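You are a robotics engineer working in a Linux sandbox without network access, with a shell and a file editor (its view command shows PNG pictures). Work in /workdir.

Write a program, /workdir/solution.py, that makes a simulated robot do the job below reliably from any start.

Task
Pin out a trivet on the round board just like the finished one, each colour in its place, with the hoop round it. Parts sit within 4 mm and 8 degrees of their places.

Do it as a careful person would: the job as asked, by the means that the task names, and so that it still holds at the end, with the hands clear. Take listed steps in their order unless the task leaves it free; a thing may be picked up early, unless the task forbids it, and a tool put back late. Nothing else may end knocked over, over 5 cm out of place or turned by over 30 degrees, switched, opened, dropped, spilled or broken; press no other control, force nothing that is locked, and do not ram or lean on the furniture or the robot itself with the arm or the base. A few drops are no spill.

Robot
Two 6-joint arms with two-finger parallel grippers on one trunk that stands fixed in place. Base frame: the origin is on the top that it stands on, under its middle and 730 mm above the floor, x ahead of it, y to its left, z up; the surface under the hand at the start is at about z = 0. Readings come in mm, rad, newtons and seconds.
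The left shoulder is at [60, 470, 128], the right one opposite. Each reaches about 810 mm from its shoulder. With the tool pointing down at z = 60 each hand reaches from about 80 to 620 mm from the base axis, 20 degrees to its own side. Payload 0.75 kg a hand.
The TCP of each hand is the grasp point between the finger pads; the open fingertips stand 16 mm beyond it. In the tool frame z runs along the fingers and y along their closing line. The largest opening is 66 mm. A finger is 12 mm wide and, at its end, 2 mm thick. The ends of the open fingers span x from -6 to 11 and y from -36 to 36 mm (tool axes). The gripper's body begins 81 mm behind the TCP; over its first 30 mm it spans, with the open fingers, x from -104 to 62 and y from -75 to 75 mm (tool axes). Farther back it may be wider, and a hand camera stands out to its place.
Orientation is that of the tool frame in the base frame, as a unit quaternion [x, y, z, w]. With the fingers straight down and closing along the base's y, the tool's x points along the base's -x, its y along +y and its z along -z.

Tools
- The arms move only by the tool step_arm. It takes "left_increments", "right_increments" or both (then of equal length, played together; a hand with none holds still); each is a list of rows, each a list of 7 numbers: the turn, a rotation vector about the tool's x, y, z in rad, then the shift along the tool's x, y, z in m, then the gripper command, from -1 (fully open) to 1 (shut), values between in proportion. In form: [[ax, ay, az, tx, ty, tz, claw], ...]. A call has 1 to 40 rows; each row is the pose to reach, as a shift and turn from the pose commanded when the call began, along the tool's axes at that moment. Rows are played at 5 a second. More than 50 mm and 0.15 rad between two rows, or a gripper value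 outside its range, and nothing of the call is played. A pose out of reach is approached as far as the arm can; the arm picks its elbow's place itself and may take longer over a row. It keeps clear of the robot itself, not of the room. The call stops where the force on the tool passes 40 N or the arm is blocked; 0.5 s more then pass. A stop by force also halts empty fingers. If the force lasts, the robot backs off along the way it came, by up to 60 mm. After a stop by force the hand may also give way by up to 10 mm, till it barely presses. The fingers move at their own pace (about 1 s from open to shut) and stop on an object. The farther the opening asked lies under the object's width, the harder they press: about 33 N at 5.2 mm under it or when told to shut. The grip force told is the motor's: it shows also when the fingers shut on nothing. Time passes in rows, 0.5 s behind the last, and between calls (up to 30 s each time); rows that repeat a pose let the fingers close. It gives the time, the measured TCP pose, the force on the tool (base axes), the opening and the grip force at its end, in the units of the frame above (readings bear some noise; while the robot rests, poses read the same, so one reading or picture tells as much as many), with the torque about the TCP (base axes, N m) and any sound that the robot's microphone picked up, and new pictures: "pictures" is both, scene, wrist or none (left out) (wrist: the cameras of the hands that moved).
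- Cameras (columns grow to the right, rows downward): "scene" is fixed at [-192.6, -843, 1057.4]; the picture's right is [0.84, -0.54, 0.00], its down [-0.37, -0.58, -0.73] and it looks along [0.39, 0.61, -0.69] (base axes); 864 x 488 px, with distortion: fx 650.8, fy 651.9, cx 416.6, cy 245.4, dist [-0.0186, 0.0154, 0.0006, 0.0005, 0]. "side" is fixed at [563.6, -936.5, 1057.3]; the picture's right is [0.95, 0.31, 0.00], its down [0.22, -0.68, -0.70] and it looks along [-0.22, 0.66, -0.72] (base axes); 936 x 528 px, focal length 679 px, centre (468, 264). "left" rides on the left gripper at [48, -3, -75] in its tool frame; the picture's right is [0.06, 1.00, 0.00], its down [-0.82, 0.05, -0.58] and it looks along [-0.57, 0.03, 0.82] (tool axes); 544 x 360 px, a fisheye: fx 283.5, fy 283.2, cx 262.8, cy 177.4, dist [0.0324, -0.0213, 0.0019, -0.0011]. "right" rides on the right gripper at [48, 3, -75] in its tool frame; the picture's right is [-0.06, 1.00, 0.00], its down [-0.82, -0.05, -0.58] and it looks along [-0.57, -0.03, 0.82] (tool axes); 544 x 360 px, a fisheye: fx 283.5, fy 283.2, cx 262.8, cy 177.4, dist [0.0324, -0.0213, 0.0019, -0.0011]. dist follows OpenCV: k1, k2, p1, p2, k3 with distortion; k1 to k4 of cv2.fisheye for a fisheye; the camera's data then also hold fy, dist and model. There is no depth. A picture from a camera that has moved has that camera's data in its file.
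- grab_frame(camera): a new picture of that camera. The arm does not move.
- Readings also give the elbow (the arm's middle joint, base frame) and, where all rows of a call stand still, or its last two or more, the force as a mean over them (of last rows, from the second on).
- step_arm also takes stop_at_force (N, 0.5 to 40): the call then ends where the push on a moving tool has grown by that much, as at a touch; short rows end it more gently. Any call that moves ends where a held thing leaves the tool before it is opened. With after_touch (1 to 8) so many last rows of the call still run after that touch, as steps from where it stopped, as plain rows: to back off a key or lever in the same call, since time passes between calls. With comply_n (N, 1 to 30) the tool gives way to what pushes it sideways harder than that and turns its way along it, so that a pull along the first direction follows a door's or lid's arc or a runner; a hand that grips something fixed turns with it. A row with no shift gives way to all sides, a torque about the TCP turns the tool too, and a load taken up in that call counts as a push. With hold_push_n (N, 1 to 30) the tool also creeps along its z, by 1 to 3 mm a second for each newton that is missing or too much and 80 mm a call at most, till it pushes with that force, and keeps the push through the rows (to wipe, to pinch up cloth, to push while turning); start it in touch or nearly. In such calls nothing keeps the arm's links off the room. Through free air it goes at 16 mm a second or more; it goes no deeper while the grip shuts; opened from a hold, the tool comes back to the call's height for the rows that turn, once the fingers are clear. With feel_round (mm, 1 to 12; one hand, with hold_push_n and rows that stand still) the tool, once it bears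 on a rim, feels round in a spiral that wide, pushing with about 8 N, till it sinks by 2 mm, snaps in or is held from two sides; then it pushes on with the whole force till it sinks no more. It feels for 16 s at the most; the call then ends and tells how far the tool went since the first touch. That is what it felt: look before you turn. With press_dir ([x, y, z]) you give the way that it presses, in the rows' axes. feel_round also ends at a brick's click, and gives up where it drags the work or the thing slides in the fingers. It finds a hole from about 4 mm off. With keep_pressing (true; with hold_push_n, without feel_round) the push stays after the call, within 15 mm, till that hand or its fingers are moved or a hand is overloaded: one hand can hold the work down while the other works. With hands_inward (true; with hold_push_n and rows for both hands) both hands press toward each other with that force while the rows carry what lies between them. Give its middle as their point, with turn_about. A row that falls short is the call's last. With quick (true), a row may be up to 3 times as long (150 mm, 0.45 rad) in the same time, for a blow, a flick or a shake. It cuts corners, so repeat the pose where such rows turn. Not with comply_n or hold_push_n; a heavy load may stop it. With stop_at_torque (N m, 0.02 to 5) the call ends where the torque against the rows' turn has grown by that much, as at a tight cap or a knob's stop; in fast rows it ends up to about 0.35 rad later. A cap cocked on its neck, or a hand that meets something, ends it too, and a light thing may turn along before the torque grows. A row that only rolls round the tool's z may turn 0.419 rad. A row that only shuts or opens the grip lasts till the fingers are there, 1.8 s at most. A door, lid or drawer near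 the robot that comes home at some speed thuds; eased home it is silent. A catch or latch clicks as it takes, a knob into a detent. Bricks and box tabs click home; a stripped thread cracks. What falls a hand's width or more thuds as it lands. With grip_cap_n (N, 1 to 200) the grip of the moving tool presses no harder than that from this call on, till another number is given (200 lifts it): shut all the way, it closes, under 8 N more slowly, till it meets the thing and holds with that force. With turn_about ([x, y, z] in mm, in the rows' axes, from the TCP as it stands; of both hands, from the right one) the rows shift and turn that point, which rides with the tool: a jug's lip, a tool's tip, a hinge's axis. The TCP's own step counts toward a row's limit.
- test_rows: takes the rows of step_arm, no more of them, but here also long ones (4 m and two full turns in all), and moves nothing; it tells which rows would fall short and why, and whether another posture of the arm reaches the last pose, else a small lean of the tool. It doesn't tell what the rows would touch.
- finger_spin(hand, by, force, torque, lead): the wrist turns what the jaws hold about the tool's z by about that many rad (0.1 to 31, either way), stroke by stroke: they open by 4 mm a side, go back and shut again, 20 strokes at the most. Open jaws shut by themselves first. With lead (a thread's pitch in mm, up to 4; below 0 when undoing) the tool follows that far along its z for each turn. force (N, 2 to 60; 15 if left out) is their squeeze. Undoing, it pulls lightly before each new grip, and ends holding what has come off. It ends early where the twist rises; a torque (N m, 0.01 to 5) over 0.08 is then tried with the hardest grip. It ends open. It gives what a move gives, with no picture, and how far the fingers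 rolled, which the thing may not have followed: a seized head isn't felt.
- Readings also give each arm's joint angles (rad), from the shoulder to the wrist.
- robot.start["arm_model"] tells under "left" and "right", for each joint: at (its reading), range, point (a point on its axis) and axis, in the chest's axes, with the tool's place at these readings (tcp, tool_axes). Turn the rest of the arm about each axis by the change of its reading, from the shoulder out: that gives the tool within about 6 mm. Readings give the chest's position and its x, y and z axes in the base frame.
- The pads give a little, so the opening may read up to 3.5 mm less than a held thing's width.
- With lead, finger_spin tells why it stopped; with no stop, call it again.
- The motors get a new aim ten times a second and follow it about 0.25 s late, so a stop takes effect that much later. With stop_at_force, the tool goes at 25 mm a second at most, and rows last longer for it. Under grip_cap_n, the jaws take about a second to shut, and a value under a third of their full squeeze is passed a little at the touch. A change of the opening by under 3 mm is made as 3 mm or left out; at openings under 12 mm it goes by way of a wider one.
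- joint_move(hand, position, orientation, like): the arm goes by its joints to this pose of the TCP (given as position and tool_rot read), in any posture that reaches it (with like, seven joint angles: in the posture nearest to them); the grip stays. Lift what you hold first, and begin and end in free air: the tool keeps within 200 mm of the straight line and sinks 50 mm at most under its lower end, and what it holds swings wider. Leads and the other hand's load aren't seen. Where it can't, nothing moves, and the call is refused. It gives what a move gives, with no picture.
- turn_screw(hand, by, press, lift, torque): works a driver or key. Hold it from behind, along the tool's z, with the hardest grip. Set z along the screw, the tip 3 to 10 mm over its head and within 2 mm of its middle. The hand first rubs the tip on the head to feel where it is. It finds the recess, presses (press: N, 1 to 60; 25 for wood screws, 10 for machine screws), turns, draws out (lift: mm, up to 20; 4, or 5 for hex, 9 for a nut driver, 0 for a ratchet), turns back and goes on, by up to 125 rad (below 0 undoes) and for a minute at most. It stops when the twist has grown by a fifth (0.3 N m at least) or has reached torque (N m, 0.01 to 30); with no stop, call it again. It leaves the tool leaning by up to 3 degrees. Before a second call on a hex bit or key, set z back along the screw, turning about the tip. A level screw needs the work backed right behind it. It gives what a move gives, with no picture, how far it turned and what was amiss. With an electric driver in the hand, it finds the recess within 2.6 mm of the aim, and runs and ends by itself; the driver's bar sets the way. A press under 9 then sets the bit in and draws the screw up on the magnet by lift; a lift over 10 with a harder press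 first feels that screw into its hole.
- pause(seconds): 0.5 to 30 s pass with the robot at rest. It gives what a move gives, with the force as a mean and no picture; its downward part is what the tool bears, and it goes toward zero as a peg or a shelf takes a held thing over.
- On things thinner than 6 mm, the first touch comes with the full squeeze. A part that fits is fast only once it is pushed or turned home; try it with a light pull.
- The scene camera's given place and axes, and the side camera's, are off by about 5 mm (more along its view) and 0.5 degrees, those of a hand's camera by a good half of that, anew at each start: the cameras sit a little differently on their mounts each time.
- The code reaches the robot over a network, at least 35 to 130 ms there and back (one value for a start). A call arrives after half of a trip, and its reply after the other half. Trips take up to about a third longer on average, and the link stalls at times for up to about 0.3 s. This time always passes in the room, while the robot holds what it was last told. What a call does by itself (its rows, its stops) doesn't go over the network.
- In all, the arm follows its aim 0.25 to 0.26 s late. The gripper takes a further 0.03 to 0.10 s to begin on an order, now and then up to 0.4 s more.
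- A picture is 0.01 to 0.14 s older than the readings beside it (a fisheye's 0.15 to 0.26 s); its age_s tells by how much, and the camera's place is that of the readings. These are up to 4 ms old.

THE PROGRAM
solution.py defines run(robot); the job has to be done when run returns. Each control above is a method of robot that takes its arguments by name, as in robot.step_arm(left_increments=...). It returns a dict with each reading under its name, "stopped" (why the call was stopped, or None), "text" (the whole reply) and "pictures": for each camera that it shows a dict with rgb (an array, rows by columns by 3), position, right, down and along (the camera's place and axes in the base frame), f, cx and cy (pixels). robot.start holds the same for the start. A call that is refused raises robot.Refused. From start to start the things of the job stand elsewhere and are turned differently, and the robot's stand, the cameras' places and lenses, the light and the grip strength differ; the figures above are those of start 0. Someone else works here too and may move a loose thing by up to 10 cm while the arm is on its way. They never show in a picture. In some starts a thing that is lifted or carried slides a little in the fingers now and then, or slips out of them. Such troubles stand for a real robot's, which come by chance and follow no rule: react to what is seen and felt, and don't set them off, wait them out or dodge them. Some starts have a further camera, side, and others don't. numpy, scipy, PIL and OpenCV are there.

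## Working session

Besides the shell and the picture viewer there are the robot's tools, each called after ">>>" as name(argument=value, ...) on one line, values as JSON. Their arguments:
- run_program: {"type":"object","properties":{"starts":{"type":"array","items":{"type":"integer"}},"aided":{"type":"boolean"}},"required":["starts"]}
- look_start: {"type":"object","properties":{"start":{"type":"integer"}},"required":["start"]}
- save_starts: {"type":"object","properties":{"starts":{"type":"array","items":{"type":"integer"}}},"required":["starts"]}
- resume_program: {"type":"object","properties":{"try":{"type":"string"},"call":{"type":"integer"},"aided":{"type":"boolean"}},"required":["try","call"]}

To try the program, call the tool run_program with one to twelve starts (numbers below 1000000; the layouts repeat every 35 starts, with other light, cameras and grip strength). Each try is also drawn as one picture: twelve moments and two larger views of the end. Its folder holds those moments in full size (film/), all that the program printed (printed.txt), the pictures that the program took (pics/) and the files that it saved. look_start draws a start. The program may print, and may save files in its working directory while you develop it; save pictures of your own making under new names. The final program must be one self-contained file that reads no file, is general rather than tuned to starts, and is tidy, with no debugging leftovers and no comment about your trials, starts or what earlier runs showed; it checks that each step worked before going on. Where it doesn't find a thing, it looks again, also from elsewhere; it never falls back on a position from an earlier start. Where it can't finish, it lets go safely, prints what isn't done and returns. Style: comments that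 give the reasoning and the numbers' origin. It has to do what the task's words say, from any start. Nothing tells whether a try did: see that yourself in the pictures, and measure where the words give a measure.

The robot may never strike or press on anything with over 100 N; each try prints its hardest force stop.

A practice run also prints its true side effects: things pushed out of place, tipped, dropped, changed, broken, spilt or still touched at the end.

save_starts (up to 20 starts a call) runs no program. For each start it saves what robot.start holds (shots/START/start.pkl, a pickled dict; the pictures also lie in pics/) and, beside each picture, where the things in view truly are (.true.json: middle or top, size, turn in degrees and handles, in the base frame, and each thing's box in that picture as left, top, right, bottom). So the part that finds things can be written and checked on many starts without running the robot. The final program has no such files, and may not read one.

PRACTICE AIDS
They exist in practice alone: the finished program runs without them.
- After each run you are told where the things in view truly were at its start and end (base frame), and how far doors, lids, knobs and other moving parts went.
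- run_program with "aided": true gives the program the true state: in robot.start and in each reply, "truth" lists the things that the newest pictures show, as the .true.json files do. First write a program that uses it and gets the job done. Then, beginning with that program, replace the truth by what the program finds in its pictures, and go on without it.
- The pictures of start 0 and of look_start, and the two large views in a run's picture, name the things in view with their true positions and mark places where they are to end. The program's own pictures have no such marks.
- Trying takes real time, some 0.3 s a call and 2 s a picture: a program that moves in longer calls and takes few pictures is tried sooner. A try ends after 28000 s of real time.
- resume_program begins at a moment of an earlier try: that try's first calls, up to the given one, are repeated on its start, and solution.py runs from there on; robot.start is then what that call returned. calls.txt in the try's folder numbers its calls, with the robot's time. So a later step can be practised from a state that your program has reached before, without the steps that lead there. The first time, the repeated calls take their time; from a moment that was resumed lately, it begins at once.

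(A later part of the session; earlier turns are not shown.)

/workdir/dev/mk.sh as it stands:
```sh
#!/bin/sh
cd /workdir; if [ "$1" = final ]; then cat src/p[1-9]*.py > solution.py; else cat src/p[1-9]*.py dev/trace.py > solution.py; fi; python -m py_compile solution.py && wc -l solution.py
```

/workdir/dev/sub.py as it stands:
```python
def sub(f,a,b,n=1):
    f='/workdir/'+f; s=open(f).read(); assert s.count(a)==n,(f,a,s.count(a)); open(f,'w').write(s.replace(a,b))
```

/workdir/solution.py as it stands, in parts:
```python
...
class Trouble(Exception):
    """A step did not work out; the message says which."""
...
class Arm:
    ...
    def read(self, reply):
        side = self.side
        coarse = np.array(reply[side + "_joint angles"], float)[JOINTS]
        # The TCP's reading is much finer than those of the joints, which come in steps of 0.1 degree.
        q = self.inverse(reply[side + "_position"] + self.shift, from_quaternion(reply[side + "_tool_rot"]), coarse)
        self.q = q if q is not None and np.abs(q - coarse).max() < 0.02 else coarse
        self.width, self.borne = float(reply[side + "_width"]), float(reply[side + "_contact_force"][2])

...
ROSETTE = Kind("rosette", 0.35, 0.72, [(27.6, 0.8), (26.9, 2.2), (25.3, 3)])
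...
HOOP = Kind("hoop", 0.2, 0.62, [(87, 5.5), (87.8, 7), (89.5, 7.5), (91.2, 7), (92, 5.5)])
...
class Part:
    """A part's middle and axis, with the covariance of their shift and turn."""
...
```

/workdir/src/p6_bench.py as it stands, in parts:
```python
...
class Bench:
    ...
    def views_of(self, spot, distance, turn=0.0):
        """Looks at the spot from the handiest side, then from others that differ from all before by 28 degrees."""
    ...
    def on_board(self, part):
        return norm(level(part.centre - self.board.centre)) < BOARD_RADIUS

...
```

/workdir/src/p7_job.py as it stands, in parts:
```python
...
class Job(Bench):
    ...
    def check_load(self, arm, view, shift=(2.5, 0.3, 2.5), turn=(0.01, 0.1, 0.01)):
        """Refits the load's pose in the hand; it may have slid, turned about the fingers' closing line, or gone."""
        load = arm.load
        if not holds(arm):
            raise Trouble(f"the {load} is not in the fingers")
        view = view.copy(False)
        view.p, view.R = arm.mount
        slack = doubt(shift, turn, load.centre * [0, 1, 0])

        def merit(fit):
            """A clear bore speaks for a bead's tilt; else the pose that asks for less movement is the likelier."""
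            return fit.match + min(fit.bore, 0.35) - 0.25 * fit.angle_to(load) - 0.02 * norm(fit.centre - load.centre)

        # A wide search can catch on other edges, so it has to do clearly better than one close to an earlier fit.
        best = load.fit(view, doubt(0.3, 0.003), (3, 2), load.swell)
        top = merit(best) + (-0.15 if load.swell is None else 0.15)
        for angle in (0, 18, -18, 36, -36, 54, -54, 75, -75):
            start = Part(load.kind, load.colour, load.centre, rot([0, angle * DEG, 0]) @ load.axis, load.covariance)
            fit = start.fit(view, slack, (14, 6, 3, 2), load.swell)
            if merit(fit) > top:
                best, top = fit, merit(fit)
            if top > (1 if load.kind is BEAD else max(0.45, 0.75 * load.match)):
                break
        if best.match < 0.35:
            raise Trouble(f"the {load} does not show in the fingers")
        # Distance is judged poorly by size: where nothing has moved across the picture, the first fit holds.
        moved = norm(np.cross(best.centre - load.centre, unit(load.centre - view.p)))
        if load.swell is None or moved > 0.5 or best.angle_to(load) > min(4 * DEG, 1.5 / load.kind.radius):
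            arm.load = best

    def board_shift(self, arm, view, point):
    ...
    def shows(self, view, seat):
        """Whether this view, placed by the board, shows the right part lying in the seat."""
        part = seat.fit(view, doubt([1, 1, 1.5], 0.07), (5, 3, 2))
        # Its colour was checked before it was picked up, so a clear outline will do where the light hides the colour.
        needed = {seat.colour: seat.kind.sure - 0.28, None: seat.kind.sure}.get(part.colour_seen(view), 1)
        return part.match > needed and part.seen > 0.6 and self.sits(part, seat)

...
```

```bash
cd /workdir; cat src/p4_parts.py
```

```text
# ---------------------------------------------------------------- rosettes, beads and the hoop

class Kind:
    """A kind of part, as a solid of revolution.

    profile holds (radius, height) of the upper half of its section. An outline that lies on the picture's edges
    for the share sure of its length is beyond doubt.
    """

    def __init__(self, name, roughness, sure, profile):
        self.name, self.roughness, self.sure = name, roughness, sure
        self.section = np.array([(r, side * z) for r, z in profile for side in (-1, 1)])
        self.radius, self.half = self.section.max(0)
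        self.surface = np.vstack([ring(r, z, 72) for r, z in self.section])


# Sections fitted to the outlines in hand camera pictures; the weave makes the outline ripple by the roughness.
ROSETTE = Kind("rosette", 0.35, 0.72, [(27.6, 0.8), (26.9, 2.2), (25.3, 3)])
BEAD = Kind("bead", 0.1, 0.85, [(9.5, 0), (9.5, 2), (9.4, 3.5), (9.05, 4.9), (8.3, 6.1), (7.3, 7.1), (6, 7.5)])
HOOP = Kind("hoop", 0.2, 0.62, [(87, 5.5), (87.8, 7), (89.5, 7.5), (91.2, 7), (92, 5.5)])
BORE_RADIUS, BORE_MOUTH = 2.6, 6.85     # where a bead's bore begins to look dark
HOOP_WALL, HOOP_STRIPES = 89.5, 54      # the radius of the middle of the hoop's wall, and its light stripes


def opponent(rgb):
    """Lightness and two colour differences; these count double, as shadows change them least."""
    r, g, b = np.moveaxis(rgb, -1, 0)
    return np.stack([(r + g + b) / 3, 1.5 * (r - b), 2 * g - r - b], -1)


class Part:
    """A part's middle and axis, with the covariance of their shift and turn."""

    def __init__(self, kind, colour, centre, axis=UP, covariance=None):
        self.kind, self.colour, self.centre, self.axis = kind, colour, np.array(centre, float), unit(axis)
        self.covariance = doubt(1, 0.02) if covariance is None else covariance
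        # Of the last fit: the share of the outline that was visible, the share of that which lay on an edge,
        # how many pixels it was swollen, and how dark a bead's bore showed.
        self.seen = self.match = self.swell = self.bore = 0.0

    def __str__(self):
        return f"{self.colour} {self.kind.name}"

    def placed(self, p, R):
        """This part, given in the frame (p, R), in the outer frame."""
        both = np.kron(np.eye(2), R)
        return Part(self.kind, self.colour, p + R @ self.centre, R @ self.axis, both @ self.covariance @ both.T)

    def within(self, p, R):
        return self.placed(-R.T @ p, R.T)

    def alike(self, other):
        return self.kind is other.kind and self.colour == other.colour

    def near(self, other, view):
        """Whether the two could be one and the same part; along the view's line of sight that is hard to tell."""
        way, sight = other.centre - self.centre, unit(self.centre - view.p)
        return self.kind is other.kind and norm(np.cross(way, sight)) < 0.5 * self.kind.radius + 4 and norm(way) < 40

    def overlaps(self, other):
        """Whether the two overlap by over 4 mm, as seen from above; seated parts are 1 mm or more apart."""
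        apart, radii = norm((other.centre - self.centre)[:2]), sorted([self.kind.radius, other.kind.radius])
        return apart < sum(radii) - 4 and (radii[1] < HOOP.radius or apart + radii[0] > HOOP_WALL + 2)

    def bulk(self):
        return self.points(self.kind.surface[::3])

    def tilt(self):
        return np.arccos(min(1.0, abs(self.axis[2])))

    def angle_to(self, other):
        return np.arccos(min(1.0, abs(self.axis @ other.axis)))

    def points(self, local):
        return self.centre + local @ turn_between(UP, self.axis).T

    def outline(self, view):
        """Points of the part that lie on its outline in this view, and for each a direction out of the part."""
        if self.kind is HOOP:
            out = ring(1, 0, 120)
            P = self.points(out[:, None] * HOOP.section[:, :1] + UP * HOOP.section[:, 1:])
            across = unit(np.cross(self.points(np.cross(UP, out)) - self.centre, P.mean(1) - view.p))
            extent, rows = ((P - view.p) * across[:, None]).sum(2), np.arange(len(P))
            return np.vstack([P[rows, extent.argmax(1)], P[rows, extent.argmin(1)]]), np.vstack([across, -across])
        P = self.points(self.kind.surface)
        Q = (P - view.p) @ turn_between(UP, unit(self.centre - view.p))
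        flat = (1000 * Q[:, :2] / np.maximum(Q[:, 2:], 1)).astype(np.float32)
        hull = cv2.convexHull(flat, returnPoints=False).ravel()
        hull = np.r_[hull, hull[0]]
        # The points are spread evenly, so that the share of them on an edge is a share of the outline's length.
        length = np.r_[0, np.cumsum(norm(np.diff(flat[hull], axis=0)))]
        P = np.column_stack([np.interp(np.arange(72) * length[-1] / 72, length, x) for x in P[hull].T])
        across = unit(np.cross(np.roll(P, 1, 0) - np.roll(P, -1, 0), P - view.p))
        return P, across * np.sign((across * (P - self.centre)).sum())

    def edge_marks(self, view, image, reach):
        """The outline's points with the pixels and normals of the picture's edges, up to reach pixels away."""
        P, across = self.outline(view)
        uv = view.project(P)
        tangent = unit(view.project(P + 0.1 * np.cross(across, unit(P - view.p))) - uv)
        normal = tangent[:, ::-1] * [1, -1]
        normal *= np.sign(((view.project(P + 0.1 * across) - uv) * normal).sum(1))[:, None]
        line = uv[:, None] + normal[:, None] * np.arange(-reach - 1, reach + 4.01, 0.5)[:, None]
        colour = np.mean([sample(image, line + k * tangent[:, None]) for k in (-1, 0, 1)], 0)
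        change = norm(opponent(colour[:, 4:] - colour[:, :-4]))
        # The outline has an even ground outside it, which the edges within the weave have not.
        edge = change[:, :-6] - 0.6 * np.nan_to_num(np.maximum(change[:, 6:] - 8, 0))
        plain = 20 + 0.15 * np.nan_to_num(colour[:, 2:-8].mean(2))      # a change of this much is plainly an edge
        strength = np.nan_to_num(np.tanh(np.maximum(edge, 0) / plain))
        # First the whole outline is shifted and swollen to where it meets most edges; then each point looks round it.
        steps = np.arange(-reach, reach + 0.1, max(1, reach / 8))
        trials = np.array(list(itertools.product(steps, steps, steps[np.abs(steps) <= reach / 3])))
        offset = trials[:, :2] @ normal.T + trials[:, 2:]
        index = np.clip((offset + reach) * 2, 0, 4 * reach).round().astype(int)
        votes = (strength[np.arange(len(P)), index] * (np.abs(offset) <= reach)).sum(1) - 0.5 * norm(trials) / reach
        away = np.arange(4 * reach + 1) / 2 - reach - offset[votes.argmax(), :, None]
        near = np.exp(-0.5 * (away / (1.5 + reach / 4)) ** 2)
        k = np.clip((np.nan_to_num(edge) * near).argmax(1), 1, 4 * reach - 1)
        rows = np.arange(len(P))
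        around = change[rows[:, None], k[:, None] + [-1, 0, 1]]
        visible = np.isfinite(change[:, 2 * reach - 2:2 * reach + 3]).all(1)
        good = np.isfinite(around).all(1) & (strength[rows, k] > 0.25)
        at = k + peaks(np.nan_to_num(around))[0] - 1
        return P[good], (uv + normal * (at / 2 - reach)[:, None])[good], normal[good], visible

    def bore_mark(self, view, reach):
        """The mouth of a bead's bore, with the pixel and contrast of the dark spot there; None if none shows."""
        facing = self.axis * np.sign(self.axis @ (view.p - self.centre))
        mouth = self.centre + facing * BORE_MOUTH
        squarely = facing @ unit(view.p - mouth)
        if squarely < 0.35:
            return None
        uv = view.project(mouth)
        rim = view.project(mouth + ring(BORE_RADIUS, 0) @ turn_between(UP, facing).T) - uv
        spots = uv + np.stack(np.meshgrid(*[np.arange(-reach, reach + 0.1, 0.5)] * 2), -1)
        light = np.log(view.visible() + 10)
        inside, outside = (sample(light, spots[:, :, None] + rim * k) for k in (0.7, 1.35))
        # Within 10 degrees of its axis the camera looks through the bore, and anything may show there.
        change = np.abs(outside - inside) if squarely > 0.985 else outside - inside
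        contrast = np.nan_to_num(np.sort(change.mean(-1), -1)[..., :9].mean(-1))
        if contrast.max() < 0.07:
            return None
        weight = np.maximum(contrast - 0.8 * contrast.max(), 0)
        return mouth, (spots * weight[..., None]).sum((0, 1)) / weight.sum(), contrast.max()

    def fit(self, view, slack, reaches=(8, 3, 2), swell=None):
        """The part refitted to this view; slack is the covariance of what may have changed since the last one.

        Blur, glare and the weave swell the outline by some pixels; swell gives them where they are known.
        """
        image, x = view.visible(), np.zeros(7)
        root = np.linalg.cholesky(self.covariance + slack + doubt(1e-3, 1e-5))
        rough = np.hypot(0.45, self.kind.roughness * view.f[0] / norm(self.centre - view.p))
        swell, leeway = (0.0, rough) if swell is None else (swell, 0.25)
        part = self
        for reach in reaches:
            P, seen, normal, visible = part.edge_marks(view, image, reach)
            edges = len(P)
            bore = part.bore_mark(view, reach + 2) if self.kind is BEAD and reach <= 4 else None
            if bore:
                P, seen, normal = (np.vstack(pair) for pair in zip((P, seen, normal), point_mark(*bore[:2], 2.0)))
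            arms = (P - part.centre) @ rot(root[3:] @ x[:6])

            def misfit(x):
                step = root @ x[:6]
                error = ((view.project(self.centre + step[:3] + arms @ rot(step[3:]).T) - seen) * normal).sum(1)
                error[:edges] += swell + leeway * x[6]
                return np.r_[error, x]      # neighbouring marks err alike, so each counts as good to 1 px only

            x, information, error = solve(misfit, x, 0.7, 3)
            step = root @ x[:6]
            part = Part(self.kind, self.colour, self.centre + step[:3], rot(step[3:]) @ self.axis,
                        root @ np.linalg.inv(information)[:6, :6] @ root.T)
        part.seen, part.swell = visible.mean(), swell + leeway * x[6]
        part.match = min(1.0, np.exp(-0.5 * (error[:edges] / (0.3 + 0.6 * rough)) ** 2).sum() / max(visible.sum(), 12))
        # A bead's outline suits several tilts and only its dark bore tells which. That has to show if the bead
        # faces the camera, unless the camera looks right through it.
        facing = abs(part.axis @ unit(view.p - part.centre))
        if bore and norm(error[edges:edges + 2]) < 2.5:
            part.bore = bore[2]
        elif self.kind is BEAD:
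            part.match *= 0.7 if 0.55 < facing < 0.96 else 0.86
        # Seen edge on, a rosette would match any straight edge.
        if self.kind is ROSETTE and facing < 0.3:
            part.match *= 0.5
        return part

    def study(self, views):
        """The pose that suits all these views best; it is tried upright first, then tilted every way."""
        tilts = {BEAD: (35, 65, 90), ROSETTE: (18, 36, 55), HOOP: (7, 14)}[self.kind]
        axes = [self.axis] + [UP * np.cos(tilt * DEG) + way for tilt in tilts for way in ring(np.sin(tilt * DEG), 0, 8)]
        best = None
        for axis in axes:
            part, matches = Part(self.kind, self.colour, self.centre, axis, doubt([4, 4, 8], tilts[0] * DEG / 2)), []
            for view in views:
                part = part.fit(view, doubt(0.7, 0.005), (18, 7, 3, 2))
                matches.append(part.match)
            # A part lies on something, between the table and the pins' tips; one view tells heights to about 8 mm.
            lowest = part.bulk()[:, 2].min()
            part.match = np.mean(matches) / 2 + min(matches) / 2 - max(0, -8 - lowest, lowest - 40) / 50
            if best is None or part.match > best.match + 0.02:
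                best = part
            if best.match > self.kind.sure:
                break
        return best

    def gone(self, view):
        """Whether this view has a good sight of the part's place and shows no such outline there."""
        way, in_picture = self.centre - view.p, np.isfinite(sample(view.rgb, view.project(self.centre[None]))).all()
        if norm(way) > 380 or unit(way)[2] > -0.7 or not in_picture:
            return False
        part = self.fit(view, doubt(4, 0.05), (10, 3, 2))
        return part.seen > 0.75 and part.match < 0.3

    def told(self, rows, values, sigmas):
        """The part, given that these rows of its pose (shift, then turn) have to change by values, give or take."""
        spread = self.covariance[np.ix_(rows, rows)] + np.diag(np.square(sigmas))
        gain = self.covariance[:, rows] @ np.linalg.inv(spread)
        step = gain @ values
        part = Part(self.kind, self.colour, self.centre + step[:3], rot(step[3:]) @ self.axis,
                    self.covariance - gain @ self.covariance[rows])
        part.match, part.swell = self.match, self.swell
        return part

    def colour_seen(self, view):
        """The colour that this view shows in the part's place; None if no part has it, or if it is not one all over."""
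        facing = unit(view.p - self.centre)
        if self.kind is HOOP:
            # In step with the stripes, the logarithm of the lightness swings by 0.3 to 0.5; on other things by 0.05.
            wall = self.points(ring(HOOP_WALL, 4 * np.sign(self.axis @ facing), 720))
            light = np.log(sample(view.visible(0.4), view.project(wall)).sum(1) + 60).reshape(12, -1)
            wave = np.exp(2j * np.pi * HOOP_STRIPES * np.arange(60) / 720)
            swing = 2 * np.abs(((light - light.mean(1, keepdims=True)) * wave).mean(1))
            return "striped" if (swing > 0.12).sum() > max(2, np.isfinite(swing).sum() / 2) else None
        if self.kind is BEAD:
            P = self.centre + np.stack([ring(r, 0, 24) for r in (4.5, 6, 7.5)], 1) @ turn_between(UP, facing).T
        else:
            P = self.points(np.stack([ring(r, np.sign(self.axis @ facing) * 3, 48) for r in (14, 17, 20, 23)], 1))
        # Red is the first to be overexposed, at a level that differs between pictures; all as bright counts as white.
        white = max(np.percentile(view.rgb[::2, ::2, 0], 99.9), 180)
        rgb = np.minimum(sample(view.visible(0.4), view.project(P)), white) + 3
        # Each picture has an exposure of its own, so lightness is taken against the picture's bright parts.
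        rgb /= np.percentile(view.rgb[::4, ::4].mean(2), 85)
        whole, *sectors = (colour_name(self.kind, some) for some in [rgb, *np.split(rgb, 6)])
        # A cream bead is smooth, unlike the weave: its lightness changes little from one sample to the next.
        change = np.abs(np.diff(np.log(rgb.sum(2)), axis=0))
        if self.kind is BEAD and whole == "cream" and (change > 0.2).sum() > 0.22 * np.isfinite(change).sum():
            return None
        shown = np.isfinite(rgb[..., 0]).reshape(6, -1).mean(1) > 1 / 3
        return whole if sectors.count(whole) > (0.45 if self.kind is BEAD else 0.6) * shown.sum() else None


def colour_name(kind, rings):
    """The colour of a part of this kind that shows these pixels, taken along rings; None if there is none such.

    As logarithms against green, (red, blue) measure (-0.43, -0.32) on green and (0.04, -0.11) on cream beads,
    (0.08, -0.19) on cream, (0.07, -0.05) on black and (0.9, -0.15) on red rosettes, (0.2, -0.38) on wood
    and (-0.16, 0.13) on the table. Glare takes the red one to (0.2, 0), but makes it light as well.
    """
    rgb = rings[np.isfinite(rings[..., 0])]
    if rgb.size <= rings.size / 3:
        return None
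    dark, light = np.log(np.percentile(rgb.mean(1), [20, 50]))
    red, _, blue = np.log(np.median(rgb / rgb[:, 1:2], 0))
    if kind is BEAD:
        if red < -0.22 and blue < -0.12:
            return "green"
        return "cream" if -0.08 < red < 0.2 and blue > -0.3 and light > -0.7 else None
    if red < -0.06 or blue < -0.3:
        return None
    if red + blue > 0.12 - 0.15 * min(light, 0):
        return "red"
    # Glare can make the black one light or speckled, but neither yellow nor light all over.
    if dark < 8 * blue - 0.15:
        return "black"
    # Two samples on is the next stripe: lightness changes by 0.2 to 1.2 there, on cream by 0.1 even in half shade.
    change = np.abs(np.log(rings[2:].sum(2) / rings[:-2].sum(2)))
    return "striped" if (change > 0.24 + 0.07 * dark).sum() > np.isfinite(change).sum() / 2 else "cream"


def on_table(P):
    """Whether places lie on the robot's table; the next table has hoops and bands that are no part of the job."""
    return (P[..., 0] > -90) & (P[..., 0] < 740) & (np.abs(P[..., 1]) < 570)


def spot_discs(view, kind, height):
    """Guesses at parts of this kind: discs of its size that have more of a part's colour than all round them."""
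    r, g, b = np.moveaxis(np.log(view.visible(0.7) + 20), -1, 0)
    pale = np.minimum(np.minimum(r, g), b)
    uv = np.stack(np.meshgrid(*[np.arange(0.0, n, 2) for n in pale.shape[::-1]]), -1)
    centres = view.at_height(uv, height)
    sight = unit(centres - view.p)
    u = unit(np.cross(sight, UP + 1e-6))
    sideways, upright, flat = (view.project(centres + e) - uv for e in (u, np.cross(u, sight), np.cross(u, UP)))

    def circle(image, radius, other, middle=uv):
        """The image's values, least first, on a circle round each pixel; sideways and other span its plane."""
        x, y, _ = ring(1, 0, 16).T[..., None]
        offsets = (sideways[:, :, None] * x + other[:, :, None] * y) * np.atleast_3d(radius)[..., None]
        values = sample(image, (middle[:, :, None] + offsets).reshape(len(uv), -1, 2))
        return np.sort(values.reshape(*offsets.shape[:3], -1), 2)

    # A bead looks round from all sides; a rosette is taken to lie flat.
    if kind is BEAD:
        creamy = np.minimum(g - np.nanmedian(g) + 0.6, 0) - 1.5 * np.hypot(r - g - 0.05, b - g + 0.11)
        # Where wood meets table their colours mix to cream, in a line that is too thin to last through this.
        creamy = cv2.morphologyEx(np.nan_to_num(creamy, nan=-1), cv2.MORPH_OPEN, np.ones((3, 3), np.uint8))
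        image, other = np.dstack([1.5 * (g - np.maximum(r, b)), pale, creamy]), upright
    else:
        busy = cv2.GaussianBlur(np.nan_to_num(stripes(view)), (0, 0), 2)
        image, other = np.dstack([r - g, 2 * pale, -np.maximum(r, b), busy]), flat
    inside = circle(image, 0.7 * kind.radius, other)
    outside = -circle(-image, 1.1 * kind.radius + 1.5 + 2 / norm(sideways), other)
    contrast = np.nan_to_num(inside[:, :, 2:7].mean(2) - outside[:, :, 1:3].mean(2)).max(-1)
    if kind is BEAD:
        # On pale wood in glare only the bore tells; unlike a brass pin it is as dark in red as in blue.
        mouth, image = view.project(centres + BORE_MOUTH * UP), np.dstack([1.4 * r - 0.4 * b, creamy])
        face, bore = circle(image, 4.8, flat, mouth), circle(image, 1.3, flat, mouth)
        darker, uneven = face[:, :, 1, 0] - bore[:, :, 12, 0], face[:, :, 13, 0] - face[:, :, 1, 0]
        contrast = np.fmax(contrast, (darker - 0.7 * uneven) * (face[:, :, 8, 1] > -0.2))
    usable = np.isfinite(outside[:, :, 10, 0]) & (sight[..., 2] < -0.6) & on_table(centres) & (norm(other) > 0.45)
    score = cv2.GaussianBlur((contrast * usable).clip(0).astype(np.float32), (0, 0), 0.6)
    found = []
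    while score.max() > (0.1 if kind is BEAD else 0.15) and len(found) < 16:
        best = np.unravel_index(score.argmax(), score.shape)
        near = norm(centres - centres[best]) < 1.5 * kind.radius
        weight = np.maximum(score - 0.5 * score[best], 0) * near
        found.append(Part(kind, None, np.tensordot(weight, centres, 2) / weight.sum()))
        score[near] = 0
    return found


def stripes(view):
    """1 where light and dark lie close together, as on the hoop, and 0 on even ground."""
    light, window = np.log(cv2.GaussianBlur(view.rgb.sum(2), (0, 0), 0.6) + 60), np.ones((5, 5), np.uint8)
    image = np.clip((cv2.dilate(light, window) - cv2.erode(light, window) - 0.15) / 0.55, 0, 1)
    image[view.hidden > 0] = np.nan
    return image


def spot_hoop(view, height):
    """A guess at the hoop, if there is one: the best ring of stripes that has its size and even ground round it."""
    cell = 3.0
    x, y = np.meshgrid(np.arange(-90, 740, cell), np.arange(-600, 600, cell), indexing="ij")
    grid = np.dstack([x, y, np.full(x.shape, height)])
    busy = sample(stripes(view), view.project(grid))
    shown = (np.isfinite(busy) & (unit(grid - view.p)[..., 2] < -0.45)).astype(np.float32)
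    r = np.hypot(*np.meshgrid(*[np.arange(-40, 41) * cell] * 2))

    def mean_on(radius):
        band = (np.abs(r - radius) < cell).astype(np.float32)
        total, share = (cv2.filter2D(image, -1, band / band.sum(), borderType=cv2.BORDER_CONSTANT)
                        for image in (np.nan_to_num(busy) * shown, shown))
        return total / np.maximum(share, 0.6)

    score = mean_on(HOOP.radius - 2.5) - mean_on(HOOP.radius + 16)
    best = np.unravel_index(score.argmax(), score.shape)
    return [Part(HOOP, None, grid[best])] if score[best] > 0.35 else []
```

```bash
cd /workdir; cat src/p6_bench.py; cat /tmp/a.py; cat dev/ul.py
```

```text
# ---------------------------------------------------------------- getting about and looking

# (radius, top) of the robot's mast and of an arm's foot as the fixed cameras show them, with 10 mm to spare.
MAST, FOOT = [(60, 60), (50, 125), (35, 600)], [(113, 25), (75, 200)]
CRUISE = 58.0       # fingertips and load travel this high: 20 mm over the pins, and what slips out falls little
MARGINS = [-6, 0, 4, 8, 16, 28]     # grades of clearance; the first stands for none
SIGHT = unit([-0.36, 0, 0.93])      # from the hand camera past the fingertips, in tool axes
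LOW_WOOD, LOW_PINS = 11.0, 21.0     # the height of the boards that the parts come on, and of the pins in the strip
# Views of the board that tell the joints' errors apart, the farthest first: yaw, tilt, roll (degrees), distance.
CALIBRATION_VIEWS = [(0, 0, 0, 210), (0, 30, -10, 170), (50, 10, 0, 140), (50, 30, 10, 110),
                     (15, -10, 0, 110), (0, 10, -10, 85), (-30, 25, 0, 100), (-30, -5, 10, 150)]


def find_way(arm, start, end, passable):
    """Postures from start to end, all of them passable; None if there seem to be none.

    Unless the direct swing will do, trees of random short moves grow from both ends till a swing joins them.
    """
    def clear(a, b):
        return b is not None and bool(passable(b)) and all(map(passable, arm.swing(a, b)))

    stops, trees, dice = [start, end] * clear(start, end), ([[start]], [[end]]), np.random.default_rng(0)
    for k in range(600):
        if stops:
            for skipped in range(len(stops) - 2, 0, -1):
                if clear(stops[skipped - 1], stops[skipped + 1]):
                    del stops[skipped]
            return [q for a, b in zip(stops, stops[1:]) for q in arm.swing(a, b)]
        own, other = trees[k % 2], trees[1 - k % 2]
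        branch = own[dice.integers(len(own))]
        p, R = arm.forward(branch[-1])
        shift, turn = dice.normal(size=(2, 3)) * [[90, 90, 40], [0.15, 0.15, 0.6]] * dice.uniform(0.3, 1)
        q = arm.inverse(p + level(shift) + abs(shift[2]) * UP, rot(turn) @ R, branch[-1])
        if clear(branch[-1], q):
            own.append(branch + [q])
            rest = min(other, key=lambda rest: norm(rest[-1] - q))
            stops = (own[-1] + rest[::-1])[::-1 if k % 2 else 1] * clear(q, rest[-1])
    return None


class Bench:
    """The arms and all that they have seen of the table."""

    def __init__(self, robot):
        self.robot = robot
        self.arms = [Arm(robot, side) for side in ("left", "right")]
        self.posts = [(np.zeros(3), *post) for post in MAST]
        self.posts += [(level(arm.shoulder), *post) for arm in self.arms for post in FOOT]
        self.board, self.mishaps = None, 0
        self.loose, self.seated, self.ruled_out, self.brass = [], [], [], []
        self.wood = np.full(Heights.SHAPE, np.nan)      # 1 where wood showed last, 0 where the table did
        self.map_room(None)

    def map_room(self, stand):
        """Draws the map of tall things anew, with the stand where it is now known to be."""
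        self.stand, self.tall = stand, Heights()
        x, y = np.moveaxis(Heights.places(), -1, 0)
        self.tall.top[(x > 740) | (np.abs(y) > 590)] = 600      # the walls and the next table's things
        for post in self.posts:
            self.tall.post(*post)
        if stand:
            self.tall.add_stand(stand)

    def obstacles(self, target=None):
        """The heights of everything known but the target."""
        others, wood = self.seated + self.loose, self.wood > 0
        if target:
            others = [part for part in others if part.kind is not target.kind or norm(part.centre - target.centre) > 9]
            # A cream or striped part may itself have passed for wood; seen aslant, the hoop's wall spreads by 16 mm.
            off = norm(Heights.places() - target.centre[:2])
            wood &= np.abs(off - HOOP_WALL) > 16 if target.kind is HOOP else off > target.kind.radius + 4
        heights = Heights(np.maximum(self.tall.top, np.where(wood, LOW_WOOD, -1).astype(np.float32)))
        for spot in self.brass:
            heights.post(spot, 1, LOW_PINS)
        heights.post(self.board.centre, BOARD_RADIUS, BOARD_HEIGHT)
        for pin in self.board.world(PINS):
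            heights.post(pin, PIN_RADIUS + 0.5, BOARD_HEIGHT + PIN_HEIGHT)
        for part in others:
            heights.add_part(part)
        return heights

    # Getting about.

    @staticmethod
    def shape(load):
        """Points of the hand and its load, in tool axes."""
        return np.vstack([HAND, TIPS] + ([load.bulk()] if load else []))

    @staticmethod
    def shoulder_gap(arm, q):
        """The robot stops a hand that comes within 96 mm of its shoulder; the camera may come 26 mm closer."""
        p, R = arm.forward(q)
        return (norm(p + HAND @ R.T - arm.shoulder) + 26 * (HAND[:, 0] > 25)).min()

    def room(self, arm, q, shoulder_gap=103):
        """The grade of clearance between the tall things and the forearm, hand and load in this posture."""
        if self.shoulder_gap(arm, q) < shoulder_gap:
            return MARGINS[0]
        p, R = arm.forward(q)
        P = np.vstack([p + self.shape(arm.load) @ R.T, forearm_points(arm, q)])
        P[:, 2] = np.maximum(P[:, 2], 5)
        return next((margin for margin in MARGINS[:0:-1] if self.tall.gap(P, margin) > 3), MARGINS[0])

    def rise(self, p, R, load):
        """How far the hand and its load are under cruising height in this pose."""
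        return CRUISE - p[2] - (self.shape(load) @ R[2]).min()

    def climb(self, arm, q):
        """The way up from this posture to cruising height; at full stretch it leans toward the shoulder."""
        p, R = arm.forward(q)
        rise = self.rise(p, R, arm.load)
        if rise < 2:
            return [q]
        for lean in (0, 0.5):
            path = arm.line(q, p + rise * (UP + lean * unit(level(arm.shoulder - p))), R)
            if path:
                return [q] + path
        raise Trouble(f"the {arm.side} arm cannot rise from there")

    @staticmethod
    def home(arm):
        """Beside the work, where the arm hides nothing from the fixed cameras and is out of the other's way."""
        return arm.posture(level(arm.shoulder) + [200, 0, 220], pointing(0))

    def route(self, arm, goal):
        """Up, across and down to the posture goal; None if there is no such posture or no clear way."""
        if goal is None:
            return None
        up, down = self.climb(arm, arm.joints()), self.climb(arm, goal)[::-1]
        ends = [(arm.forward(q)[0], self.room(arm, q, 0)) for q in (up[-1], down[0])]
        gap = min(101, *(self.shoulder_gap(arm, q) - 1 for q in (up[-1], down[0])))
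        ceiling = max(370, *(at[2] + 30 for at, _ in ends))

        def passable(q):
            """High enough, hand down, and with the margin; toward its ends a way need be no clearer than they."""
            p, R = arm.forward(q)
            wanted = min(margin, *(room + 0.12 * norm(p - at) for at, room in ends))
            return (self.rise(p, R, arm.load) < 9 and p[2] < ceiling and R[2, 2] < -0.55 and arm.allows(q, 0) and
                    self.shoulder_gap(arm, q) > gap and self.room(arm, q, 0) >= max(m for m in MARGINS if m <= wanted))

        for margin in (16, 8):
            across = find_way(arm, up[-1], down[0], passable)
            if across:
                return up[1:] + across + down[1:]
        return None

    def park(self, arm):
        if not arm.parked:
            arm.follow(self.route(arm, self.home(arm)))
            arm.parked = True
        if not arm.aim_known:
            arm.fix_aim()

    def travel(self, arm, goal):
        """Goes to the posture goal, with the other arm out of the way, and returns the view from there."""
        for other in self.arms:
            if other is not arm or not arm.aim_known:
                self.park(other)
        path = self.route(arm, goal)
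        arm.parked = arm.parked and path is None
        return arm.follow(path, look=True)

    # Looking.

    def look_from(self, arm, q):
        """The view from the posture q; None if the arm does not get there. The third mishap in a row is passed on."""
        try:
            if self.route(arm, q):
                arm.opening = FULL_OPENING
                view, self.mishaps = self.travel(arm, q), 0
                return view
        except Trouble as trouble:
            self.mishaps += 1
            if self.mishaps >= 3:
                raise
            print(f"Looking from elsewhere: {trouble}.")
        return None

    def viewpoint(self, arm, spot, R, distance):
        """The posture that shows the spot from so far off, if it is clear and nothing tall is in the line of sight."""
        q = arm.posture(spot - R @ (SIGHT * distance + arm.mount[0]), R)
        if q is None or self.rise(*arm.forward(q), None) > 10 or self.room(arm, q) < 16:
            return None
        return q if self.tall.gap(spot - np.outer(np.arange(40, distance, 8), R @ SIGHT), 4) > 0 else None

    def views_of(self, spot, distance, turn=0.0):
        """Looks at the spot from the handiest side, then from others that differ from all before by 28 degrees."""
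        def effort(option):
            arm, yaw, tilt = option
            stretch = norm(spot - arm.shoulder) - 350
            return ((yaw - turn) / 70) ** 2 + (tilt / 22) ** 2 + (stretch / 250) ** 2 + 0.6 * arm.parked

        options, sights = list(itertools.product(self.arms, range(-120, 121, 30), (-25, -10, 5, 20, 35))), []
        while options:
            options.sort(key=effort, reverse=True)
            arm, yaw, tilt = options.pop()
            R = pointing(bearing(spot - arm.shoulder) + yaw * DEG, tilt * DEG)
            if all(sight @ R @ SIGHT < np.cos(28 * DEG) for sight in sights):
                view = self.look_from(arm, self.viewpoint(arm, spot, R, distance))
                if view:
                    sights.append(R @ SIGHT)
                    yield view

    def by_board(self, view, parts=()):
        """The view with its camera placed by the board's rim, pins and screws, where these parts leave them open."""
        masked = view.copy()
        for part in [*self.seated, *self.loose, *parts]:
            if part.kind is not HOOP:
                masked.cover(part.bulk(), 3)
        # The calibrated arm is good to about 1 mm and 0.25 degrees here.
        placed = self.board.locate_camera(masked, (5, 3), (1, 0.25 * DEG))[0]
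        placed.hidden = view.hidden
        return placed

    def notice(self, view):
        """Brings the loose parts and the map of wood up to date with this view, and returns the parts that it shows."""
        view = view.copy()
        view.cover(self.stand.outline(), 5)
        for centre, radius, top in self.posts:
            for z in np.arange(0, top, 40):
                view.cover(centre + np.vstack([ring(radius - 5, z), ring(radius - 5, min(z + 40, top))]))
        # Parts lie on the table or on boards and pedestals up to 22 mm high.
        guesses = spot_discs(view, BEAD, 12) + spot_discs(view, ROSETTE, 18) + spot_hoop(view, HOOP.half)
        found = []
        for part in guesses:
            likely = part.kind is HOOP or part.colour_seen(view)
            if likely and not any(part.near(other, view) for other in self.seated + self.ruled_out):
                part = part.study([view])
                part.colour = part.colour_seen(view)
                sound = part.colour and part.match > part.kind.sure - 0.14 and part.seen > 0.5
                if sound and not any(part.near(other, view) for other in self.seated + found):
                    found.append(part)
        self.loose = [old for old in self.loose if not (any(old.near(new, view) for new in found) or old.gone(view))]
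        self.loose += found
        for part in found + self.seated:
            view.cover(part.bulk(), 4)
        view.cover(self.board.centre + np.vstack([ring(BOARD_RADIUS, z, 36) for z in (0, -BOARD_HEIGHT)]), 3)
        cells = np.dstack([Heights.places(), np.full(Heights.SHAPE, LOW_WOOD - 2)])
        warm = warmth(sample(view.visible(), view.project(cells)))
        shown = np.isfinite(warm) & (unit(cells - view.p)[..., 2] < -0.65)
        self.wood[shown] = warm[shown] > 0.07
        return found

    def survey(self, spot, turn=0.0, distance=330):
        """Takes one look at the table round this spot, from turn degrees off the handiest side."""
        for view in itertools.islice(self.views_of(level(spot), distance, turn), 1):
            self.notice(view)

    def inspect(self, hint):
        """The exact pose of a part that was last seen here, from two sides; None if it is not there."""
        self.loose = [part for part in self.loose if part is not hint]
        views, part = [], hint
        for view in itertools.islice(self.views_of(hint.centre, 300 if hint.kind is HOOP else 175), 3):
            if self.on_board(hint):
                view = self.by_board(view, [hint])
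            same = [other for other in self.notice(view)
                    if other.alike(hint) and norm(other.centre - hint.centre) < 35 + 1.2 * hint.kind.radius]
            if same:
                part = min(same, key=lambda other: norm(other.centre - part.centre))
                self.loose.remove(part)
            views.append(view)
            if len(views) > 1:
                best = max((part.study(pair) for pair in itertools.combinations(views, 2)), key=lambda fit: fit.match)
                colours = list(filter(None, map(best.colour_seen, views)))
                needed = hint.kind.sure - 0.22 * bool(colours)
                if best.match > needed and 2 * colours.count(hint.colour) >= len(colours):
                    self.brass = [spot for view in views for spot in self.brass_beside(best, view)]
                    return self.at_rest(best)
        self.ruled_out.append(part)
        return None

    def brass_beside(self, part, view):
        """Spots round a low part where a pin shows: green exceeds blue by 0.38 of their sum there, on wood by 0.22."""
        if part.kind is HOOP or self.on_board(part) or part.bulk()[:, 2].min() > LOW_WOOD + 4:
            return []
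        view, reach = view.copy(), part.kind.radius + 22
        view.cover(part.bulk(), 1)
        spots = level(part.centre) + block((-reach, -reach, 0), (reach, reach, 0), 1) + UP * (LOW_WOOD + LOW_PINS) / 2
        _, green, blue = sample(view.visible(0.5), view.project(spots)).T
        return spots[(green - blue) / (green + blue + 20) > 0.29]

    def on_board(self, part):
        return norm(level(part.centre - self.board.centre)) < BOARD_RADIUS

    def at_rest(self, part):
        """A part that stands about upright at about the height of a known surface is taken to stand on it."""
        floors = [BOARD_HEIGHT, BOARD_HEIGHT + 2 * ROSETTE.half] if self.on_board(part) else [0, 10, 22]
        drop = min((floor + part.kind.half - part.centre[2] for floor in floors), key=abs)
        if abs(drop) > 3.5 or part.tilt() > {BEAD: 14, ROSETTE: 6, HOOP: 2}[part.kind] * DEG:
            return part
        upright = rotvec(turn_between(part.axis, UP * np.sign(part.axis[2])))
        return part.told([2, 3, 4], [drop, *upright[:2]], [0.4, 0.003, 0.003])

    # Taking stock.

    def overviews(self):
        """The fixed cameras' pictures, then the hand cameras' from above the stand's top."""
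        for camera in ("scene", "side"):
            if camera in self.robot.start["pictures"]:
                yield View(self.robot.grab_frame(camera=camera)["pictures"][camera])
        for tilt, arm, azimuth in itertools.product((15, 30), self.arms, (65, 40)):
            azimuth *= -np.sign(arm.shoulder[1]) * DEG
            p = level(arm.shoulder) + 330 * heading(azimuth) + 300 * UP
            yield self.look_from(arm, arm.posture(p, pointing(azimuth, tilt * DEG)))

    def find_board_and_stand(self):
        """Goes through the overviews until both have shown clearly."""
        best = 0
        for view in filter(None, self.overviews()):
            if not self.stand:
                self.map_room(find_stand(view, 30))
            score, place = board_candidates(view)[0]
            if score > best:
                best, self.board = score, Board(place)
            # The whole disc scores near 1, the square stock board near 0.5.
            if self.stand and best > 0.7:
                return
        if not self.stand or best < 0.55:
            raise Trouble("the finished trivet or the round board was not found")

    def calibrate(self, arm):
        """The motors' readings are off by degrees, so the arm learns its true pose from pictures of the empty board."""
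        outward = -np.sign(arm.shoulder[1])
        for yaw, tilt, roll, distance in CALIBRATION_VIEWS:
            R = pointing(bearing(self.board.centre - arm.shoulder) - outward * yaw * DEG, tilt * DEG, roll * DEG)
            q = arm.posture(self.board.centre - R @ SIGHT * distance, R)
            # Without a first sight the hand may be some centimetres off, and stays well away.
            safe = q is not None and self.room(arm, q) >= 16 and (distance >= 140 or arm.sights)
            view, board = safe and self.look_from(arm, q), Board(self.board.centre, self.board.yaw)
            if not view:
                continue
            if not arm.sights:
                places = [place for _, place in board_candidates(view)]
                board.centre = min(places, key=lambda place: norm(place - board.centre))
            view, _ = board.locate_camera(view, (25, 15), (15, 3 * DEG))
            board.yaw += board.turn_seen(view)
            view, spots = board.locate_camera(view, (10, 5, 3, 3), (15, 5 * DEG))
            if spots >= 6:
                arm.sights.append(Sight(view, board))
                calibrate(self.arms, self.board)
        if len(arm.sights) < 3:
            raise Trouble(f"the {arm.side} hand's camera did not make out the board's pins")

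    def read_sample(self):
        """The colour on each pin of the finished trivet, voted on by views from its front; a lead of two will do."""
        votes = [collections.Counter() for _ in PINS]
        arms = sorted(self.arms, key=lambda arm: arm.parked)
        for distance, arm, yaw, tilt in itertools.product((260, 320, 210), arms, (0, 20, -20, 40, -40), (30, 15, 40)):
            R = pointing(self.stand.yaw + yaw * DEG, tilt * DEG)
            view = self.look_from(arm, self.viewpoint(arm, self.stand.middle + 40 * self.stand.R[:, 2], R, distance))
            stand = view and find_stand(view, 8)
            if stand:
                self.map_room(stand)
                for vote, colour in zip(votes, stand.pattern(view)):
                    vote.update([colour] if colour else [])
                if all(vote and 2 * max(vote.values()) - sum(vote.values()) >= 2 for vote in votes):
                    break
        if not all(votes):
            raise Trouble("the finished trivet's colours could not be read")
        return [max(vote, key=vote.get) for vote in votes]

exec(open('/workdir/dev/ul.py').read())
j=ujob(2000); S=[Part(ROSETTE,c,p+3*UP) for c,p in zip(('striped','black','cream'),j.board.world(PINS))]; j.seated=S[:2]
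V=[uview(j,'023_start2000',i) for i in (129,130,131,132)]
print([v.n for v in V],[v.p.round() for v in V])
for v in V:
    j.loose=[]; print([(str(p),p.centre,round(p.tilt()/DEG),round(p.match,2)) for p in j.notice(v) if p.kind is ROSETTE], [(g.centre.round(),g.colour_seen(v)) for g in spot_discs(v,ROSETTE,18) if norm(g.centre-S[2].centre)<40])
ims=[]
for a,b in itertools.combinations(range(3),2):
    p=S[2].study([V[a],V[b]]); print(a,b,p.centre,p.axis,round(p.match,2),[p.colour_seen(v) for v in V])
for c in ([280,90,37],[280,95,37]):
  for a,b in itertools.combinations(range(3),2):
    p=Part(ROSETTE,'cream',c).study([V[a],V[b]]); print(c,a,b,p.centre,p.axis,round(p.match,2),[p.colour_seen(v) for v in V],[round(p.fit(v,doubt(.7,.005)).match,2) for v in V])
for v in V[:3]:
    im=v.rgb.copy(); draw(im,v,p); ims.append(crop(v,p.centre,200,2,im))
save('t.png',ims)
exec(open('/workdir/dev/rl.py').read())
class R0:
    Refused=KeyError
    def __init__(s,n): s.start=pickle.load(open(f'/workdir/shots/{n}/start.pkl','rb'))
def ujob(n,x=280):
    j=Job(R0(n)); j.board=Board([x,40,18]); j.map_room(find_stand(View(j.robot.start['pictures']['scene']),30) or Stand(np.array([580,75,106.]),0,30)); return j
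def uview(j,run,i,side='left',width=66,place=True):
    d=json.load(open(f'/workdir/runs/{run}/pics/{i:03d}_{side}.json')); d['rgb']=cv2.imread(f'/workdir/runs/{run}/pics/{i:03d}_{side}.png')[...,::-1]
    a=j.arms[side=='right']; a.width=width; v=a.view({'pictures':{side:d}}); g=View(d); v.p,v.R=g.p,g.R
    if place:
        c=min((p for _,p in board_candidates(v)),key=lambda p:norm(p-j.board.centre)); v.p=v.p+j.board.centre-c
        v,_=j.board.locate_camera(v,(25,15),(15,3*DEG)); b=Board(j.board.centre,j.board.turn_seen(v))
        v=v.moved(np.r_[0,0,0,0,0,-b.yaw],b.centre)
        v,n=j.board.locate_camera(v,(10,5,3,3),(15,5*DEG)); v.n=n
    return v
```

```bash
cd /workdir; cp solution.py bak/solution_c10.py; cat > /tmp/e.py <<'EOF'
exec(open('/workdir/dev/sub.py').read())
sub('src/p7_job.py','''        if best.match < 0.35:
            raise Trouble(f"the {load} does not show in the fingers")
''','''        if best.match < 0.35:
            if load.kind is not ROSETTE:
                raise Trouble(f"the {load} does not show in the fingers")
            # The fingers feel its width, so it is there; it has tipped until it is edge on, where it hardly shows.
            best = Part(ROSETTE, load.colour, load.centre, np.cross(load.centre - view.p, [0, 1, 0]), load.covariance)
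            best.swell = load.swell
''')
sub('src/p6_bench.py','''        views, part = [], hint
        for view in itertools.islice(self.views_of(hint.centre, 300 if hint.kind is HOOP else 175), 3):
''','''        # On the board a part may lean on a pin, and then some of the views show it edge on.
        views, part, looks = [], hint, 5 if self.on_board(hint) else 3
        for view in itertools.islice(self.views_of(hint.centre, 300 if hint.kind is HOOP else 175), looks):
''')
EOF
python /tmp/e.py; dev/mk.sh final; awk 'length>120' solution.py; python /tmp/a.py; ls runs/023_start2000/pics | sed -n '255,290p'
```

```text
2032 solution.py
[np.int64(9), np.int64(13), np.int64(7), np.int64(10)] [array([240., 161., 177.]), array([287.,  83., 190.]), array([165.,  95., 150.]), array([204., 220., 295.])]
[] []
[] []
[] []
[] []
0 1 [281.91  94.88  38.83] [ 0.44 -0.55  0.72] 0.5 ['cream', 'cream', 'cream', 'cream']
0 2 [284.73  94.26  35.7 ] [ 0.44 -0.55  0.7 ] 0.4 ['cream', 'cream', 'cream', 'cream']
1 2 [281.82  94.43  38.74] [ 0.44 -0.55  0.71] 0.49 ['cream', 'cream', 'cream', 'cream']
[280, 90, 37] 0 1 [281.93  94.82  39.55] [ 0.44 -0.56  0.7 ] 0.51 ['cream', 'cream', 'cream', 'cream'] [np.float64(0.42), np.float64(0.74), np.float64(0.4), np.float64(0.43)]
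[280, 90, 37] 0 2 [283.22  74.96  29.55] [ 0.44 -0.11  0.89] 0.5 ['striped', None, 'striped', None] [np.float64(0.42), np.float64(0.36), np.float64(0.32), np.float64(0.47)]
[280, 90, 37] 1 2 [281.74  94.46  38.85] [ 0.44 -0.55  0.71] 0.49 ['cream', 'cream', 'cream', 'cream'] [np.float64(0.4), np.float64(0.74), np.float64(0.41), np.float64(0.42)]
[280, 95, 37] 0 1 [283.47  92.58  45.88] [ 0.42 -0.39  0.82] 0.47 ['striped', 'cream', None, None] [np.float64(0.48), np.float64(0.46), np.float64(0.19), np.float64(0.5)]
[280, 95, 37] 0 2 [286.92  72.17  18.5 ] [0.3  0.01 0.95] 0.48 [None, 'striped', None, None] [np.float64(0.43), np.float64(0.32), np.float64(0.48), np.float64(0.37)]
[280, 95, 37] 1 2 [281.74  94.46  38.86] [ 0.44 -0.55  0.71] 0.49 ['cream', 'cream', 'cream', 'cream'] [np.float64(0.4), np.float64(0.74), np.float64(0.41), np.float64(0.42)]
1126_right.json
1126_right.png
1129_left.json
1129_left.png
1130_left.json
1130_left.png
1131_left.json
1131_left.png
1132_left.json
1132_left.png
1134_right.json
1134_right.png
1136_left.json
1136_left.png
1138_right.json
1138_right.png
1139_right.json
1139_right.png
1140_right.json
1140_right.png
1142_left.json
1142_left.png
1143_left.json
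1143_left.png
1145_right.json
1145_right.png
1147_left.json
1147_left.png
1149_right.json
1149_right.png
114_left.json
114_left.png
1150_right.json
1150_right.png
1151_right.json
1151_right.png
```

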